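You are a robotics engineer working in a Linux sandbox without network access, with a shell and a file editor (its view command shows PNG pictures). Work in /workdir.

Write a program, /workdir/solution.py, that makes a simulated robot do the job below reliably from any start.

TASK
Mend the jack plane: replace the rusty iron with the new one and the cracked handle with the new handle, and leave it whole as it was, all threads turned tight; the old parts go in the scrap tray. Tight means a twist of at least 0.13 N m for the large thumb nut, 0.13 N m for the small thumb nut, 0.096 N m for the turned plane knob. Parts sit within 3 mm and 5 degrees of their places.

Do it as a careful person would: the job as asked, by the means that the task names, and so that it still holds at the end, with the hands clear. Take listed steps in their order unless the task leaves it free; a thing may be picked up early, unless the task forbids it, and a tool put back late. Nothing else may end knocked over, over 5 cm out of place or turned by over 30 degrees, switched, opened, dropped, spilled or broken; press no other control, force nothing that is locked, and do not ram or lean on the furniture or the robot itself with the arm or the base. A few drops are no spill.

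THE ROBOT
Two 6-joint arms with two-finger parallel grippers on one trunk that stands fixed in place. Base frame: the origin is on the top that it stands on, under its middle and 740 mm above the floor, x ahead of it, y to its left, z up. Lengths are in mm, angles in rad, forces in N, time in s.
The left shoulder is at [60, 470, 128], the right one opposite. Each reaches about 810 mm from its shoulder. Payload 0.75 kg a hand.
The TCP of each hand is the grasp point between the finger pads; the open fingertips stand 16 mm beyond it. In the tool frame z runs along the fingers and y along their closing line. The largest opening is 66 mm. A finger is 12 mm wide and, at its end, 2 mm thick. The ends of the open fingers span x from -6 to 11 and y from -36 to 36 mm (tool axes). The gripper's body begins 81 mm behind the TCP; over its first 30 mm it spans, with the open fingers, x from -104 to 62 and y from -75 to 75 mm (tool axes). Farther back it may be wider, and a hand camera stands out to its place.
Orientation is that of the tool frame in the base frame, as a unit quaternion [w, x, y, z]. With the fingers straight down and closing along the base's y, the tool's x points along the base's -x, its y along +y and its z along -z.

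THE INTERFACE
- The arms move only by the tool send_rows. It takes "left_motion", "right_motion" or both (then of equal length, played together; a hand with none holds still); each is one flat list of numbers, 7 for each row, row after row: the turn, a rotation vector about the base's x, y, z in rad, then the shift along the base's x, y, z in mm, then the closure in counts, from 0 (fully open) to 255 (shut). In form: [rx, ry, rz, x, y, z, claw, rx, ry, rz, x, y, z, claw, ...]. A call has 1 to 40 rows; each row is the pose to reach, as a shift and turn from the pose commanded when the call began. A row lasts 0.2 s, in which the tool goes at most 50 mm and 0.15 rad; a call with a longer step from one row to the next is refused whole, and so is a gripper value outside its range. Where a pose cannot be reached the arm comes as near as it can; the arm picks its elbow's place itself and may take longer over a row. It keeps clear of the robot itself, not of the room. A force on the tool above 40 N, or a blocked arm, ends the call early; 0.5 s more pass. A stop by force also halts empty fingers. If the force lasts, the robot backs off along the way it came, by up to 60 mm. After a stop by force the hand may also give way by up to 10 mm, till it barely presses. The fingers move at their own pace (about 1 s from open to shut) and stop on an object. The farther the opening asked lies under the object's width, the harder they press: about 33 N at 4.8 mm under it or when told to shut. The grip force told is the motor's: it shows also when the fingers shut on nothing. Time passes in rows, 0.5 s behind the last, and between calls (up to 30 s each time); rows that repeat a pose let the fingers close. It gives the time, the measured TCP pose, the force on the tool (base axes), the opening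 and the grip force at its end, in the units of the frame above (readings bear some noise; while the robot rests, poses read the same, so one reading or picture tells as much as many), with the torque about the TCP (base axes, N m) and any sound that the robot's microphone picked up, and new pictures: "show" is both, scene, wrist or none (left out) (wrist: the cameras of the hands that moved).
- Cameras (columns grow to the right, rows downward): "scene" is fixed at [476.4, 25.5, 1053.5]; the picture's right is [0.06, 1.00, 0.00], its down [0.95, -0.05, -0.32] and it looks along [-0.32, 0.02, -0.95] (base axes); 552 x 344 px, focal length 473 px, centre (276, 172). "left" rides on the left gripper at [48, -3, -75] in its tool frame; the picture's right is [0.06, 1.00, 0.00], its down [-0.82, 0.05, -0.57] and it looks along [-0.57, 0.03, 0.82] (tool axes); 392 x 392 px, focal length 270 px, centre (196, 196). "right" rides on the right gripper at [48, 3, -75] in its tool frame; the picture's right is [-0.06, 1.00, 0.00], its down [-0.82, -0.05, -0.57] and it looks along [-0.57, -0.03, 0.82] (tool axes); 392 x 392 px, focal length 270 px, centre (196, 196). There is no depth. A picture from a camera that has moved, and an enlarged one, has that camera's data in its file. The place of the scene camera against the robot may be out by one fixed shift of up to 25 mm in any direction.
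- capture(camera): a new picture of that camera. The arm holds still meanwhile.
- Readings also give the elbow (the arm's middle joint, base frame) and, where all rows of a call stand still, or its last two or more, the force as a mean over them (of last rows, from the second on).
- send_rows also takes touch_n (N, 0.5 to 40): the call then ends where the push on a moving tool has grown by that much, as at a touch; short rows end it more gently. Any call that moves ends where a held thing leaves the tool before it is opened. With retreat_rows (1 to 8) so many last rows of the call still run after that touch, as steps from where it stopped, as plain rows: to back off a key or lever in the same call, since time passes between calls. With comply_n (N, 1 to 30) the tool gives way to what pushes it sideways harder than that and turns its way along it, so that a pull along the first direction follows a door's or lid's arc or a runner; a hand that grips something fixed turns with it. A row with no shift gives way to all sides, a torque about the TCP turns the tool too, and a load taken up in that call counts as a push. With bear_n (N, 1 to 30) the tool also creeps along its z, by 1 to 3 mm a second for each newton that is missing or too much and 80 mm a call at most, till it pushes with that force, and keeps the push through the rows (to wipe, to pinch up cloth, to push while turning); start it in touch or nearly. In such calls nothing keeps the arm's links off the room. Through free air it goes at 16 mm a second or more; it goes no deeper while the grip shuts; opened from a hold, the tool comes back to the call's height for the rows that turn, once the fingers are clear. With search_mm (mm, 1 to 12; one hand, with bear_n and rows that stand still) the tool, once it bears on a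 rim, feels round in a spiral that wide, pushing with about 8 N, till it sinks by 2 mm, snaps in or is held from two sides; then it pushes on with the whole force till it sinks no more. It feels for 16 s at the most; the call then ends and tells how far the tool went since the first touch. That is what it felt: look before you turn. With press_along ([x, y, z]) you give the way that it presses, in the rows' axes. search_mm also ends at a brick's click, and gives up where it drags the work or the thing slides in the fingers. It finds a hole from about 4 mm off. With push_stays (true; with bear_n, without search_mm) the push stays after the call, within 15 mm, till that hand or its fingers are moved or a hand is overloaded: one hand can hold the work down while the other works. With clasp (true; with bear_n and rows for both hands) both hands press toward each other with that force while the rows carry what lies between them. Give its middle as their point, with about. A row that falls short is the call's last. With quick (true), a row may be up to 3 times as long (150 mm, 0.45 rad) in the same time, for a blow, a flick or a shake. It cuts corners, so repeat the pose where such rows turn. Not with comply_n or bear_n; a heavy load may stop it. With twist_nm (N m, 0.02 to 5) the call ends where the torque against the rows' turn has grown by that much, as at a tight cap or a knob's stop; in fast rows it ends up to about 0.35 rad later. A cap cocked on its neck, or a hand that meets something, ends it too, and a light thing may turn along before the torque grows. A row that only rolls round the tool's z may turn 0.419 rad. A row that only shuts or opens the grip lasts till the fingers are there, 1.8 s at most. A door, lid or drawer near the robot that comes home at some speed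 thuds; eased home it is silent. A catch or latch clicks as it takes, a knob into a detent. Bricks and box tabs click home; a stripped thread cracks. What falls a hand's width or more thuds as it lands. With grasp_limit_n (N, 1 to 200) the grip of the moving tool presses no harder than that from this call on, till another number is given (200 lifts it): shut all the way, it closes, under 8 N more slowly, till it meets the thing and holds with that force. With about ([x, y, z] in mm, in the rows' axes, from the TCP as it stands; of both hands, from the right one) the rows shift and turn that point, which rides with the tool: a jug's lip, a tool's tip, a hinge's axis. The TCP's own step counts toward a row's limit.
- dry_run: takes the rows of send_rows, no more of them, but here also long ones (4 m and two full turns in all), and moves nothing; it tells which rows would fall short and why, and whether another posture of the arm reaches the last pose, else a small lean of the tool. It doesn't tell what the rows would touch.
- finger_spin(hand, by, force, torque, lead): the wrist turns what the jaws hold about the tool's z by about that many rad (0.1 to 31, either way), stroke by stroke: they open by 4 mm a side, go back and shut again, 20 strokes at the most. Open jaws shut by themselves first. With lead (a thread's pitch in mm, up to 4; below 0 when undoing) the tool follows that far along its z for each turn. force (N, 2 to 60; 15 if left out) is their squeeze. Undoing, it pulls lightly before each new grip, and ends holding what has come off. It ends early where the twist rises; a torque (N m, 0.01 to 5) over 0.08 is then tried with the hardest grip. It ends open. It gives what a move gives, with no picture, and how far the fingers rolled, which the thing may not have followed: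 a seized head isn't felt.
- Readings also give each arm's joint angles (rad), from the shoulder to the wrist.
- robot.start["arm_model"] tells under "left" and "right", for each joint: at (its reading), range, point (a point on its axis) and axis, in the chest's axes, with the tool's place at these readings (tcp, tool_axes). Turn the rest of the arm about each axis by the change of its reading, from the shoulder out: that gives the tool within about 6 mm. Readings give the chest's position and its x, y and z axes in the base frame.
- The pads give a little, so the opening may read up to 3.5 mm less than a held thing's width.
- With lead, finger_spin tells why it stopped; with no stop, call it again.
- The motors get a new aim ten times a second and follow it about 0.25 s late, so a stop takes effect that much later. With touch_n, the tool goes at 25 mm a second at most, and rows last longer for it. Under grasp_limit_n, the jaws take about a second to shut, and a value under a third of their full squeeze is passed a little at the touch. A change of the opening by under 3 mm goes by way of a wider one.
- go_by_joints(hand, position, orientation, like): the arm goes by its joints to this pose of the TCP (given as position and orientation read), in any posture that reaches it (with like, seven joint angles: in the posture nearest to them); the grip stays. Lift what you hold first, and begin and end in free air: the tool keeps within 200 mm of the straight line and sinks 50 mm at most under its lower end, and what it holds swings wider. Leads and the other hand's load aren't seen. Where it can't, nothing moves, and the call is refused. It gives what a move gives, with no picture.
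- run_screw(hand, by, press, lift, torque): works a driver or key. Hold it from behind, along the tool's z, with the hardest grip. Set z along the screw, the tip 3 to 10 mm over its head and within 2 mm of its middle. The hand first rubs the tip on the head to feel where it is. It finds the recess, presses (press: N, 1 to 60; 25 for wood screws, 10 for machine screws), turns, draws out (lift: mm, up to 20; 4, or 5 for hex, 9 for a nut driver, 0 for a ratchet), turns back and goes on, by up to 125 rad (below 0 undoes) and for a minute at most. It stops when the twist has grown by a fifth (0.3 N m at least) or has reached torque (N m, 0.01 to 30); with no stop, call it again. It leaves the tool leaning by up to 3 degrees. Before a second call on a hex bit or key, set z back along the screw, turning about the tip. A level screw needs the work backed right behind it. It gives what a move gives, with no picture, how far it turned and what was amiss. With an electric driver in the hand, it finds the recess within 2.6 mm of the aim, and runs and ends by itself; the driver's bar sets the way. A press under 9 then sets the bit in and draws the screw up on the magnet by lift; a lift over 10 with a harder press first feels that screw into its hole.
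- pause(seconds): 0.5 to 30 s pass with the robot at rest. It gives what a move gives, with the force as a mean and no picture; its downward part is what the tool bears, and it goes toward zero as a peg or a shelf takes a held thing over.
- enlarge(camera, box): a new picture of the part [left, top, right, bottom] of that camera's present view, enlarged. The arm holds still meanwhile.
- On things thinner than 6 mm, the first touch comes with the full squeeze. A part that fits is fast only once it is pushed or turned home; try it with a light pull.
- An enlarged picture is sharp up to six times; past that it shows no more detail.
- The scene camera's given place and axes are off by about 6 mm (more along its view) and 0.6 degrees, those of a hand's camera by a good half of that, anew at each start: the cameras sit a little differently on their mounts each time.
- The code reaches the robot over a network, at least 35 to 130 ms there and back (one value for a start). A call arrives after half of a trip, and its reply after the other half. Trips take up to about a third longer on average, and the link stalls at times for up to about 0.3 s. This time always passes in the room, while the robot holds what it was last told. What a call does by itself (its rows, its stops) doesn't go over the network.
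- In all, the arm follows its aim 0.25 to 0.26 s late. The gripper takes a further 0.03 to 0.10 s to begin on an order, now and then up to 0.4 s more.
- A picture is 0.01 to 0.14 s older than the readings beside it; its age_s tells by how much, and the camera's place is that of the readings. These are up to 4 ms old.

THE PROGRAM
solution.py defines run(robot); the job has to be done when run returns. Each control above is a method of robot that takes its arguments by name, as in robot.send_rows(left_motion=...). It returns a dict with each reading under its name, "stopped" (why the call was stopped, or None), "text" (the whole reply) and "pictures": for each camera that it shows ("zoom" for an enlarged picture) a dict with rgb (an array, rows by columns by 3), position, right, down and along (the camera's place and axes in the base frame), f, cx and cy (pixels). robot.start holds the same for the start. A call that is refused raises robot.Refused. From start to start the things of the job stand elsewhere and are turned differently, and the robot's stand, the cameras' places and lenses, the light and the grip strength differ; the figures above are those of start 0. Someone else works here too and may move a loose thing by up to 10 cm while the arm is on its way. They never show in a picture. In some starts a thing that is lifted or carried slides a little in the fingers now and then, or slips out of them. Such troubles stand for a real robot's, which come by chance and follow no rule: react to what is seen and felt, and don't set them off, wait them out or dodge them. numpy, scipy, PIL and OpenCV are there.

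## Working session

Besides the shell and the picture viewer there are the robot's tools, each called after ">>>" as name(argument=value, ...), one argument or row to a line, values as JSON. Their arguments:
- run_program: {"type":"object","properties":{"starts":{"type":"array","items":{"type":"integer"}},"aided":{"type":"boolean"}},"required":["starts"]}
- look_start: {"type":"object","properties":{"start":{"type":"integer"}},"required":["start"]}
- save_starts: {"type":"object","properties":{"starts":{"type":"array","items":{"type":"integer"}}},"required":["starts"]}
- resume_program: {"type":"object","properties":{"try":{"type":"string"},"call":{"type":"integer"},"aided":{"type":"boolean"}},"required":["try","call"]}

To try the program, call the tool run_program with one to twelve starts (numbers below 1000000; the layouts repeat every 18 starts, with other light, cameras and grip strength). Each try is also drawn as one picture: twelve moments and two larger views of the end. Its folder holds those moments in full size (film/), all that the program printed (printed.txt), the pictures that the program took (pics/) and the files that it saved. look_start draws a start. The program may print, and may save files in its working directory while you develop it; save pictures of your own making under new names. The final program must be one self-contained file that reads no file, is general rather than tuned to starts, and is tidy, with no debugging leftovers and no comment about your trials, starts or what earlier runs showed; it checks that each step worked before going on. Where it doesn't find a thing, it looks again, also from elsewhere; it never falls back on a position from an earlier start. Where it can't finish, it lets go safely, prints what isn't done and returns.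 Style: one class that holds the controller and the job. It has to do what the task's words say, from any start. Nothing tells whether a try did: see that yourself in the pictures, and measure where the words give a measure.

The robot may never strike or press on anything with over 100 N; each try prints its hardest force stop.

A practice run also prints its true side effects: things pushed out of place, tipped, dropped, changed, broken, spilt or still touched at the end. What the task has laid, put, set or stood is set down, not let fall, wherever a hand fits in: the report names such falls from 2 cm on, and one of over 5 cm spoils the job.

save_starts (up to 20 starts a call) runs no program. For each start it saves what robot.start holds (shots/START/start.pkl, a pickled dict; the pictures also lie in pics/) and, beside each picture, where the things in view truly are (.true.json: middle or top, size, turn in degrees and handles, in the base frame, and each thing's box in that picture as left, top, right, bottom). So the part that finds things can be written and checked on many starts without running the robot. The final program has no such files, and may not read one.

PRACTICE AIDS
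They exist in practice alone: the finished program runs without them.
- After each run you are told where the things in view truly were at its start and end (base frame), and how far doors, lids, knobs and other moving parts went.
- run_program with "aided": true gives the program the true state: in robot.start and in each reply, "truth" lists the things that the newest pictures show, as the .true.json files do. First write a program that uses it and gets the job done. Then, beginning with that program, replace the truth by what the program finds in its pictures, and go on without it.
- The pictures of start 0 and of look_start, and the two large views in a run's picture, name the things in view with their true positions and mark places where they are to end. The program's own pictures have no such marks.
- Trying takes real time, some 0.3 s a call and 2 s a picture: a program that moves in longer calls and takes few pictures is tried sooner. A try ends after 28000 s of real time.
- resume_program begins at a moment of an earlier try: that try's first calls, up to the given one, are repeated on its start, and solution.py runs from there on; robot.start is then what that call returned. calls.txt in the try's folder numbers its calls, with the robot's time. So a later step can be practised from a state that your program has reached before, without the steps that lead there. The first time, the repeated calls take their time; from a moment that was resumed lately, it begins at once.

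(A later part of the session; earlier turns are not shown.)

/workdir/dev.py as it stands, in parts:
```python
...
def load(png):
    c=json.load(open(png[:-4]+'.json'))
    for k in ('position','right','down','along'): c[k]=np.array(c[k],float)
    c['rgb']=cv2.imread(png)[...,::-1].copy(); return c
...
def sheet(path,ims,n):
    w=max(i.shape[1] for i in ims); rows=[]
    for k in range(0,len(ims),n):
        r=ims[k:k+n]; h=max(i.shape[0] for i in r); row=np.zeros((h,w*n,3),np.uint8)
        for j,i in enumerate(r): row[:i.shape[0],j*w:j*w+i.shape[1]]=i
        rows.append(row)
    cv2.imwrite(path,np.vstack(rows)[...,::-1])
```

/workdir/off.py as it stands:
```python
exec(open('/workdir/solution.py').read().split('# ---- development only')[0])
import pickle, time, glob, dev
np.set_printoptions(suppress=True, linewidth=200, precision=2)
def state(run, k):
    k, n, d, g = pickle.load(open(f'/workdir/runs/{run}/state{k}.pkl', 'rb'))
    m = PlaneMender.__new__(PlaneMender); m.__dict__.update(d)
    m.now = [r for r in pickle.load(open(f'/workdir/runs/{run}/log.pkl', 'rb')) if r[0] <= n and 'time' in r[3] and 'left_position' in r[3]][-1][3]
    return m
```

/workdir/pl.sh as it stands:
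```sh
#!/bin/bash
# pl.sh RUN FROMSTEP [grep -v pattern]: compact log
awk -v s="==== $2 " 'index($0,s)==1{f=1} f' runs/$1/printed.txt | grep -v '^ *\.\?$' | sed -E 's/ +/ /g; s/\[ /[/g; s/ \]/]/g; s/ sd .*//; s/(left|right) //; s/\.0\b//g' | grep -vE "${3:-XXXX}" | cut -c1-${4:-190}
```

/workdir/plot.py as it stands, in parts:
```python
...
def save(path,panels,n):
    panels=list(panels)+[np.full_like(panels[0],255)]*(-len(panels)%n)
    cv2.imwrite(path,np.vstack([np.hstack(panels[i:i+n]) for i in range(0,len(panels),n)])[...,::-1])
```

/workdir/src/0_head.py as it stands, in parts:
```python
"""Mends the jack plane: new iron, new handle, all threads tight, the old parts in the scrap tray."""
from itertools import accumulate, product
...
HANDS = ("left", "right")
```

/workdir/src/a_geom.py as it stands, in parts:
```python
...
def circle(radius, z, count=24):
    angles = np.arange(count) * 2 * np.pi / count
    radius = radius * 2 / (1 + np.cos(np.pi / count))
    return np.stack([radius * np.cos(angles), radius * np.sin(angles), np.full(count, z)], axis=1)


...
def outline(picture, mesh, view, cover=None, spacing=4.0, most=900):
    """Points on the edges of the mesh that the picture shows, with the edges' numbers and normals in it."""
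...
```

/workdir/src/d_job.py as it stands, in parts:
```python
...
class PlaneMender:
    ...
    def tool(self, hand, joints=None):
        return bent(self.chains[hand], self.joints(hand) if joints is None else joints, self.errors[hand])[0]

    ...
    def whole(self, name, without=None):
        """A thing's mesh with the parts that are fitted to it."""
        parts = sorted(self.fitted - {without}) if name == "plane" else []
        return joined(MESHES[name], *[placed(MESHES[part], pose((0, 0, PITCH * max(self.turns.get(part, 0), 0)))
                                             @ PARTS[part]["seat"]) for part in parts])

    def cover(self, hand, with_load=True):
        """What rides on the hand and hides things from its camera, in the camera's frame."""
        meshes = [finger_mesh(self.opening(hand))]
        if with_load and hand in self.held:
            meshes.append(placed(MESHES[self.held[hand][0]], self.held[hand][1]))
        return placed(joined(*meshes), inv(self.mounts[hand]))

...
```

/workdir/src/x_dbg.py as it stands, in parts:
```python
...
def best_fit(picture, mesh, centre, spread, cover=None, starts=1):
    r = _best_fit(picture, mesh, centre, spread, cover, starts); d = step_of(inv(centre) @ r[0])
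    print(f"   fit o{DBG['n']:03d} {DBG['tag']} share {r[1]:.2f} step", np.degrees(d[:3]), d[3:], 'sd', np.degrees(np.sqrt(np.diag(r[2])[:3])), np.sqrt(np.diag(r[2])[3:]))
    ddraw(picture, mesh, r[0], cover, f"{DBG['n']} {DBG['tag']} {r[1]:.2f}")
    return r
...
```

```bash
cd /workdir && ./pl.sh 021_start2 7 'XX' 150 | sed -E 's/jack plan //; s/ F \[.*//' | sed -n '4,24p' | grep -v glide;  ./pl.sh 021_start2 12 'XX' 150 | sed -E 's/jack plan //; s/ F \[.*//' | sed -n '4,40p' | grep -v -E 'glide|confirm plane'; ./pl.sh 021_start2 8 XX | grep -E "look|tug|take" | sed -E 's/jack plan //' | cut -c1-130
```

```text
 fit o042 confirm large nut share 0.88 step [0.3 0.23 0.02] [-2.74 1.55 -1.21]
[232-233 t477] look large nut [160, 33, 54] 111 0 | large thu [262, 55, 7] 148 0
[234-234 t480] settle at [265. 58. 53.] miss [-0.19 -0.01 0.32] [0.01 -1.16 2.03]
 fit o043 confirm large nut share 0.91 step [0.1 0.05 -0.1] [0.63 1.22 -0.88]
[234-235 t480] look large nut [160, 33, 54] 111 0 | large thu [262, 55, 7] 148 0
 fit o044 confirm large nut share 0.70 step [-0.03 -0.05 0.13] [0.27 0.5 0.69]
[236-237 t484] look large nut [160, 33, 54] 111 0 | large thu [262, 55, 7] 148 0
[237-243 t492] settle at [265. 59. 18.] miss [-0.03 0.04 0.03] [0.29 -0.31 0.02]
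[243-244 t493] close large nut w 28.6 G 29.6
[244-244 t493] take large nut [0.22 -0.51 18.61]
 fit o045 inspect share 0.80 step [0.05 0.4 -0.01] [-0.74 -1.62 2.15]
[248-248 t501] wrist_for large nut ('left', np.float64(-2.9), np.float64(2.9))
[248-250 t518] travel at [168. 20. 96.] miss [0.04 -0. -0.04] [-0.68 -0.49 1.64]
 fit o046 inspect share 0.81 step [0.42 -0.17 0.05] [-0.01 -0.33 0.94]
 fit o047 confirm plane share 0.93 step [0.14 0.35 0.05] [-2.02 1.09 1.03]
[250-251 t518] look plane [160, 33, 54] 111 0 | large thu [168, 18, 84] -171 1 grip [0.47 0.23 0.03] [2.27 -0.11 15.53] h 34.3
 fit o114 confirm small nut share 0.85 step [-0.1 0.12 0.06] [-0.96 -0.93 -0.46]
[487-488 t1024] look small nut [157, 39, 54] 112 0 | small thu [190, 174, 7] 65 0
[489-489 t1026] settle at [191. 176. 53.] miss [0.19 0.05 0.02] [0.48 0.71 -0.09]
 fit o115 confirm small nut share 0.86 step [-0.02 0.03 0.49] [-0.58 0.9 -0.27]
[489-490 t1027] look small nut [157, 39, 54] 112 0 | small thu [190, 174, 7] 65 0
 fit o116 confirm small nut share 0.86 step [-0.01 -0.02 -0.12] [-0.78 0.96 0.14]
[491-492 t1030] look small nut [157, 39, 54] 112 0 | small thu [190, 174, 7] 65 0
[492-499 t1040] settle at [192. 176. 18.] miss [-0.2 0.32 -0.14] [-0.33 0.91 -0.46]
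[499-500 t1042] close small nut w 20.5 G 29.9
[500-500 t1042] take small nut [-0.7 0.53 19.15]
 fit o117 inspect share 0.93 step [-0.05 -0.31 -0.03] [0.29 0.09 -0.18]
[504-504 t1048] wrist_for small nut ('left', np.float64(-2.9), np.float64(2.9))
[504-506 t1065] travel at [120. 130. 152.] miss [-0.21 -0.07 0.15] [0.39 0.16 -0.26]
 fit o118 inspect share 0.93 step [0.05 0.04 -0.] [-0.09 0.06 -0.18]
[506-507 t1066] look plane [157, 39, 54] 112 0 | small thu [120, 130, 141] 131 0 grip [0. -0.27 -0.03] [-0.64 0.28 19.52] h 31.9
[507-508 t1069] roll True j5 -0.002 lag 0.002 Tz 0.02
 fit o120 inspect share 0.90 step [0.18 0.22 -0.02] [0.2 -0.07 0.59]
[508-509 t1070] look plane [157, 39, 54] 112 0 | small thu [120, 130, 141] -62 1 grip [0.18 -0.05 -0.05] [-0.45 0.21 18.92] h 32.5
[509-510 t1072] roll True j5 2.899 lag 0.001 Tz 0.03
 fit o122 inspect share 0.92 step [-0.15 -0.09 -0.01] [-0.16 0.04 -0.46]
[510-511 t1073] look plane [157, 39, 54] 112 0 | small thu [120, 129, 141] 104 0 grip [0.03 -0.14 -0.06] [-0.6 0.28 19.38] h 31.7
 fit o124 inspect share 0.95 step [-0.15 -0.16 -0.02] [0.06 -0.09 0.04]
[512-513 t1076] look plane [157, 39, 54] 112 0 | small thu [119, 128, 122] 103 1 grip [-0.13 -0.29 -0.08] [-0.5 0.31 19.34] h 13.5
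[513-521 t1087] settle at [120. 129. 130.] miss [-0.22 -0.15 -0.11] [-0.11 0.22 -0.82]
 fit o126 inspect share 0.85 step [0.38 0.51 -0.02] [-0.01 0.02 0.24]
[318-319 t669] look plane [159, 39, 54] 112 0 | small thu [123, 130, 107] 112 0
[320-321 t672] look plane [159, 39, 54] 112 0 | small thu [123, 130, 107] 112 0
[322-323 t675] look plane [159, 39, 54] 112 0 | small thu [123, 130, 107] 112 0
[330-331 t691] look plane [159, 39, 54] 112 0 | small thu [122, 130, 108] 82 0
[336-337 t704] look plane [158, 39, 54] 112 0 | small thu [122, 130, 109] 52 0
[347-348 t725] look plane [159, 39, 54] 112 0 | small thu [122, 130, 110] 23 0
[352-353 t736] look plane [158, 39, 54] 112 0 | small thu [122, 130, 110] -6 0
[359-360 t751] look plane [158, 39, 54] 112 0 | small thu [122, 130, 111] -35 0
[362-364 t760] tug False F [-0.7, 3.7, 4]
[366-367 t766] look plane [157, 39, 54] 112 0 | small thu [120, 130, 112] -63 0
[374-375 t780] tug True F [0.5, 0.2, -3.3]
[375-375 t780] take small nut [-0.12 -0.09 19.1]
[376-377 t782] look plane [157, 39, 54] 112 0 | small thu [120, 130, 138] -92 0 grip [0.3 0.2 -0.01] [-0.7 0.2 20.36] h 29.9
[384-385 t806] look small nut [157, 39, 54] 112 0 | small thu [190, 174, 7] 65 0
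[387-388 t814] look plane [157, 39, 54] 112 0 | cracked h [121, 130, 53] 112 0
[389-390 t817] look plane [157, 39, 54] 112 0 | cracked h [121, 130, 53] 112 0
[391-392 t820] look plane [157, 39, 54] 112 0 | cracked h [121, 130, 53] 112 0
[394-394 t822] take cracked handle [4.1 0.37 81.68]
[410-411 t858] look cracked handle [157, 39, 54] 112 0 | cracked h [81, -65, 47] -136 0
[415-416 t882] look cracked handle [157, 39, 54] 112 0 | cracked h [81, -65, 47] -136 0
[417-418 t885] look cracked handle [157, 39, 54] 112 0 | cracked h [81, -65, 47] -136 0
[419-420 t888] look cracked handle [157, 39, 54] 112 0 | cracked h [81, -65, 47] -136 0
[422-422 t890] take cracked handle [25.75 0.75 77.55]
[432-433 t911] look cracked handle [157, 39, 54] 112 0 | cracked h [115, -266, 51] -179 0
[436-437 t926] look new handle [157, 39, 54] 112 0 | new handl [33, 146, 47] -96 0
[438-439 t928] look new handle [157, 39, 54] 112 0 | new handl [33, 146, 47] -96 0
[440-441 t932] look new handle [157, 39, 54] 112 0 | new handl [33, 146, 47] -96 0
[443-443 t934] take new handle [3.88 -0.16 81.45]
[449-450 t954] look plane [157, 39, 54] 112 0 | new handl [123, 132, 176] 112 1 grip [-0.03 0.31 -0.27] [3.74 -0.05 81.54] h 123.4
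[451-452 t956] look plane [157, 39, 54] 112 0 | new handl [120, 131, 161] 112 1 grip [-0.17 0.32 -0.3] [3.76 -0.29 81.56] h 108.6
[463-464 t974] look plane [157, 39, 54] 112 0 | new handl [121, 130, 146] 113 1 grip [-0.09 0.33 -0.32] [3.77 -0.17 81.52] h 93.4
[465-466 t977] look plane [157, 39, 54] 112 0 | new handl [120, 129, 131] 113 1 grip [-0.14 0.35 -0.31] [3.8 -0.23 81.52] h 77.6
[470-471 t985] look plane [157, 39, 54] 112 0 | new handl [120, 129, 108] 112 0 grip [-0.06 0.43 -0.35] [3.92 -0.11 81.52] h 53.8
[473-474 t990] look plane [157, 39, 54] 112 0 | new handl [120, 129, 82] 113 1 grip [-0.2 0.51 -0.44] [3.99 -0.3 81.59] h 27.8
[475-476 t993] look plane [157, 39, 54] 112 0 | new handl [121, 130, 70] 113 1 grip [-0.21 0.51 -0.41] [4.02 -0.33 81.58] h 15.8
[478-479 t997] look plane [157, 39, 54] 112 0 | new handl [120, 130, 60] 113 1 grip [-0.23 0.48 -0.45] [3.99 -0.35 81.6] h 5.8
[480-481 t1001] look plane [157, 39, 54] 112 0 | new handl [120, 129, 53] 113 1 grip [-0.27 0.49 -0.42] [4.01 -0.4 81.57] h -1.4
[483-484 t1005] look plane [157, 39, 54] 112 0 | new handl [120, 130, 53] 113 0
[487-488 t1024] look small nut [157, 39, 54] 112 0 | small thu [190, 174, 7] 65 0
[489-490 t1027] look small nut [157, 39, 54] 112 0 | small thu [190, 174, 7] 65 0
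[491-492 t1030] look small nut [157, 39, 54] 112 0 | small thu [190, 174, 7] 65 0
[500-500 t1042] take small nut [-0.7 0.53 19.15]
[506-507 t1066] look plane [157, 39, 54] 112 0 | small thu [120, 130, 141] 131 0 grip [0. -0.27 -0.03] [-0.64 0.28 19.52] h 31.9
[508-509 t1070] look plane [157, 39, 54] 112 0 | small thu [120, 130, 141] -62 1 grip [0.18 -0.05 -0.05] [-0.45 0.21 18.92] h 32.5
[510-511 t1073] look plane [157, 39, 54] 112 0 | small thu [120, 129, 141] 104 0 grip [0.03 -0.14 -0.06] [-0.6 0.28 19.38] h 31.7
[512-513 t1076] look plane [157, 39, 54] 112 0 | small thu [119, 128, 122] 103 1 grip [-0.13 -0.29 -0.08] [-0.5 0.31 19.34] h 13.5
[522-523 t1091] look plane [157, 39, 54] 112 0 | small thu [120, 128, 115] 103 2 grip [0.25 0.21 -0.1] [-0.52 0.3 19.11] h 6.4
[526-528 t1101] tug False F [-0.2, 1.5, 3.9]
[530-531 t1108] look plane [157, 40, 54] 112 0 | small thu [120, 130, 112] 132 0
[536-537 t1122] look plane [157, 40, 54] 112 0 | small thu [120, 131, 111] 161 0
[545-546 t1140] look plane [157, 40, 54] 112 0 | small thu [121, 131, 110] -169 0
[550-551 t1153] look plane [157, 41, 54] 112 0 | small thu [120, 132, 109] -139 0
[560-561 t1172] look plane [157, 41, 54] 112 0 | small thu [120, 132, 108] -110 0
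[566-567 t1190] look plane [157, 42, 54] 111 0 | small thu [121, 133, 107] -80 0
[575-576 t1206] look plane [157, 42, 54] 111 0 | small thu [121, 133, 107] 93 0
[584-585 t1225] look plane [156, 42, 54] 112 0 | small thu [120, 133, 107] 86 0
[589-590 t1243] look plane [156, 42, 54] 112 0 | turned pl [201, -70, 32] 112 0
[592-593 t1248] look plane [156, 42, 54] 112 0 | turned pl [201, -70, 32] 112 0
[594-595 t1251] look plane [156, 42, 54] 112 0 | turned pl [201, -70, 32] 112 0
[604-605 t1264] look plane [156, 42, 54] 112 0 | turned pl [201, -70, 32] 112 0
[614-615 t1284] look plane [156, 42, 54] 112 0 | turned pl [201, -70, 32] 113 0
```

```bash
cd /workdir && cat > crop.py <<'E'
import sys, numpy as np
from PIL import Image
# crop.py OUT ncols l,t,r,b scale files...
out=sys.argv[1]; n=int(sys.argv[2]); box=eval(sys.argv[3]); k=float(sys.argv[4]); fs=sys.argv[5:]
ims=[Image.open(f).convert('RGB').crop(box) for f in fs]; ims=[i.resize((int(i.width*k),int(i.height*k)),Image.LANCZOS) for i in ims]
w,h=ims[0].size; M=Image.new('RGB',(w*n,h*((len(ims)+n-1)//n)))
for k,i in enumerate(ims): M.paste(i,((k%n)*w,(k//n)*h))
M.save(out)
E
python3 crop.py /tmp/m.png 4 220,120,570,500 1.2 runs/021_start2/o0{43,44,45,46,52,54}.jpg runs/021_start2/o1{18,24}.jpg
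```

```text
(no output)
```

View /tmp/m.png

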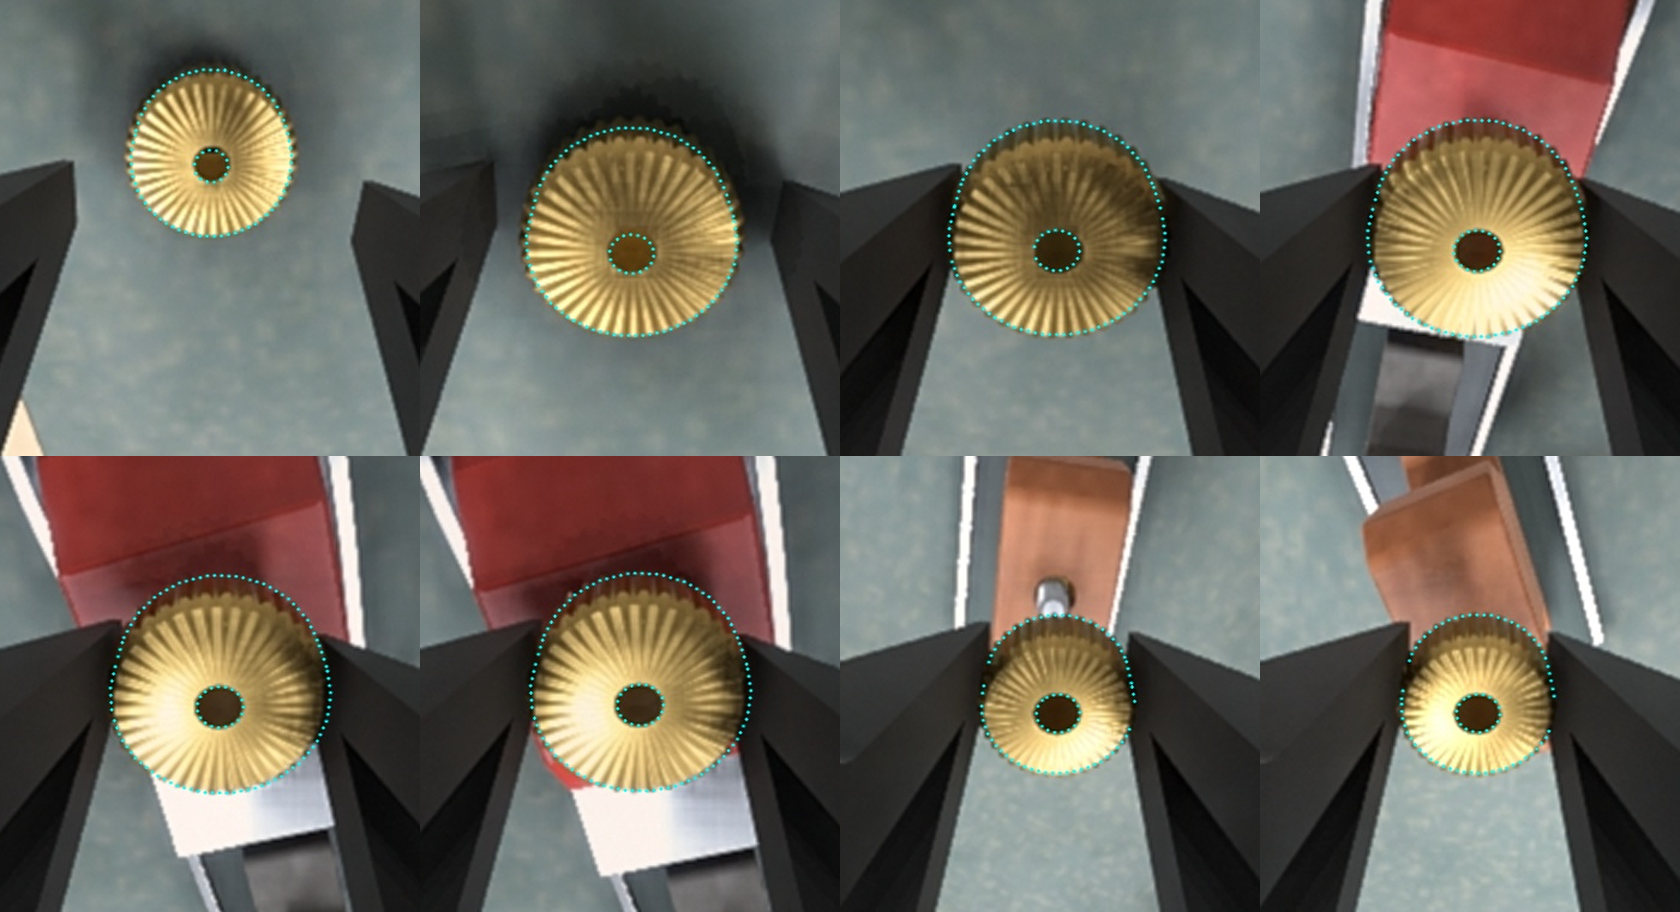

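```bash
cd /workdir && ls runs/021_start2/pics | head -8; head -3 runs/021_start2/calls.txt; cat >> off.py <<'E'
def shots(run, off=0):
    """(call, hand, reply, picture) for each logged hand picture"""
    for n, k, kw, r in pickle.load(open(f'/workdir/runs/{run}/log.pkl', 'rb')):
        for h in HANDS:
            f = glob.glob(f'/workdir/runs/{run}/pics/{n - off:03d}_{h}.png')
            if f and kw.get('show'): yield n, h, r, dev.load(f[0])
E
cat > t_a.py <<'E'
from off import *
m=state('021_start2',7); print(m.errors['left']*np.r_[[1000]*15,[1]*6], np.sqrt(np.diag(m.spread)[:21])*np.r_[[1000]*15,[1]*6], m.mounts['left'][:3,3],sep='\n')
import os
fs=sorted(glob.glob('runs/021_start2/pics/*_left.png')); print(fs[:12])
E
python3 t_a.py
```

```text
156_left.json
156_left.png
161_right.json
161_right.png
163_right.json
163_right.png
165_right.json
165_right.png
1 4.0 s send_rows
2 4.8 s go_by_joints
3 6.2 s send_rows
[-20.35  -2.19  -0.23  35.49  23.98  48.85  -0.    10.32   1.76   0.41  -1.35   0.     1.72   2.3   -0.53  -0.07   0.54   0.68   0.32   1.64  -0.76]
[ 4.9   7.71  7.55  2.97  4.73 11.71 10.    4.53  6.9   9.91  9.64 10.    1.58  1.43  4.98  0.38  0.47  1.16  1.33  1.1   1.22]
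[ 44.12  -4.19 -75.32]
['runs/021_start2/pics/156_left.png', 'runs/021_start2/pics/190_left.png', 'runs/021_start2/pics/192_left.png', 'runs/021_start2/pics/194_left.png', 'runs/021_start2/pics/207_left.png', 'runs/021_start2/pics/209_left.png', 'runs/021_start2/pics/212_left.png', 'runs/021_start2/pics/219_left.png', 'runs/021_start2/pics/221_left.png', 'runs/021_start2/pics/227_left.png', 'runs/021_start2/pics/230_left.png', 'runs/021_start2/pics/233_left.png']
```

```bash
cd /workdir && python3 - <<'E'
s=open('off.py').read(); s=s[:s.index('def shots')]
s+='''def shots(run):
    """(call, hand, reply, picture file) for each logged hand picture"""
    L = [(n, 'left' if 'left_motion' in kw else 'right', r) for n, k, kw, r in pickle.load(open(f'/workdir/runs/{run}/log.pkl', 'rb')) if kw.get('show') == 'wrist']
    fs = sorted((f for f in glob.glob(f'/workdir/runs/{run}/pics/*.png') if f.endswith(('left.png', 'right.png'))), key=lambda f: int(f.split('/')[-1].split('_')[0]))
    return [(*l, f) for l, f in zip(L, fs[-len(L):])]
def draw(c, mesh, view, cover=None, s=2, im=None, col=(0, 255, 255)):
    if im is None: im = cv2.resize(c['rgb'], None, fx=s, fy=s, interpolation=cv2.INTER_CUBIC)
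    for u, v in (outline(c, mesh, view, cover, 3, 3000)['places'] + .5) * s - .5: cv2.circle(im, (int(u * 16), int(v * 16)), 12, col, -1, cv2.LINE_AA, 4)
    return im
'''
open('off.py','w').write(s)
E
cat > t_a.py <<'E'
from off import *
m=state('021_start2',7); h='left'; ims=[]
print(m.places['large nut'][:3,3], m.places['plane'][:3,3])
for n,hh,r,f in shots('021_start2'):
    if n in (230,233,235,237,248):
        m.now=r; c=dev.load(f); C=inv(m.tool(h)@m.mounts[h]); im=None
        for name in ('large nut','plane'):
            V=C@m.places[name]
            v,s,sp=best_fit(c,m.whole(name),V,np.diag(np.r_[np.radians([.3,.3,.3]),3,3,3]**2),m.cover(h),20)
            print(n,name,'%.2f'%s,V[:3,3],(inv(C)@v)[:3,3]-m.places[name][:3,3],np.sqrt(np.diag(sp))[3:])
            im=draw(c,m.whole(name),v,m.cover(h),im=im,s=1.5)
        ims.append(im)
dev.sheet('/tmp/m.png',ims[1:],4)
E
python3 t_a.py
```

```text
[265.28  58.09  -0.02] [161.44  35.83   0.06]
230 large nut 1.00 [103.51 -57.97 164.77] [-1.09  0.11 -0.39] [1.18 0.26 1.68]
230 plane 0.90 [  0.01 -76.25 149.58] [-0.06 -0.13 -0.16] [0.14 0.1  0.29]
233 large nut 0.92 [  2.02 -58.98 161.49] [-2.72  2.02 -2.81] [0.23 0.51 1.55]
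233 plane 0.70 [102.75 -86.09 141.57] [-1.72  0.07  0.94] [0.85 0.73 1.78]
235 large nut 0.97 [ -1.28 -37.96 127.07] [-1.77  3.01 -2.76] [0.17 0.36 0.89]
235 plane 0.32 [ 99.35 -65.61 107.39] [ 0.32  0.11 -0.22] [3.   1.23 2.73]
237 large nut 0.92 [ -1.17 -19.45  99.22] [-1.67  0.76  1.67] [0.12 0.24 0.44]
237 plane 0.00 [ 99.64 -46.8   80.  ] [ 0. -0. -0.] [3. 3. 3.]
248 large nut 0.35 [ -1.93 -42.06 130.89] [ 0.7  -0.36  0.13] [0.31 0.87 1.91]
248 plane 0.38 [ 98.77 -69.9  111.83] [-1.32  1.56  1.89] [1.84 1.11 2.32]
```

```bash
cd /workdir
cat > t_a.py <<'E'
from off import *
ims=[]
for run,ns in (('021_start2',(152,154,156,168,192)),('018_start2',(28,)),('018_start10',(28,)),('018_start14',(28,))):
    S=shots(run)
    for n in ns:
        s=min(S,key=lambda s:abs(s[0]-n-0.6)); ims.append(dev.load(s[3])['rgb'])
dev.sheet('/tmp/m.png',ims,4)
E
python3 t_a.py
```

```text
(no output)
```

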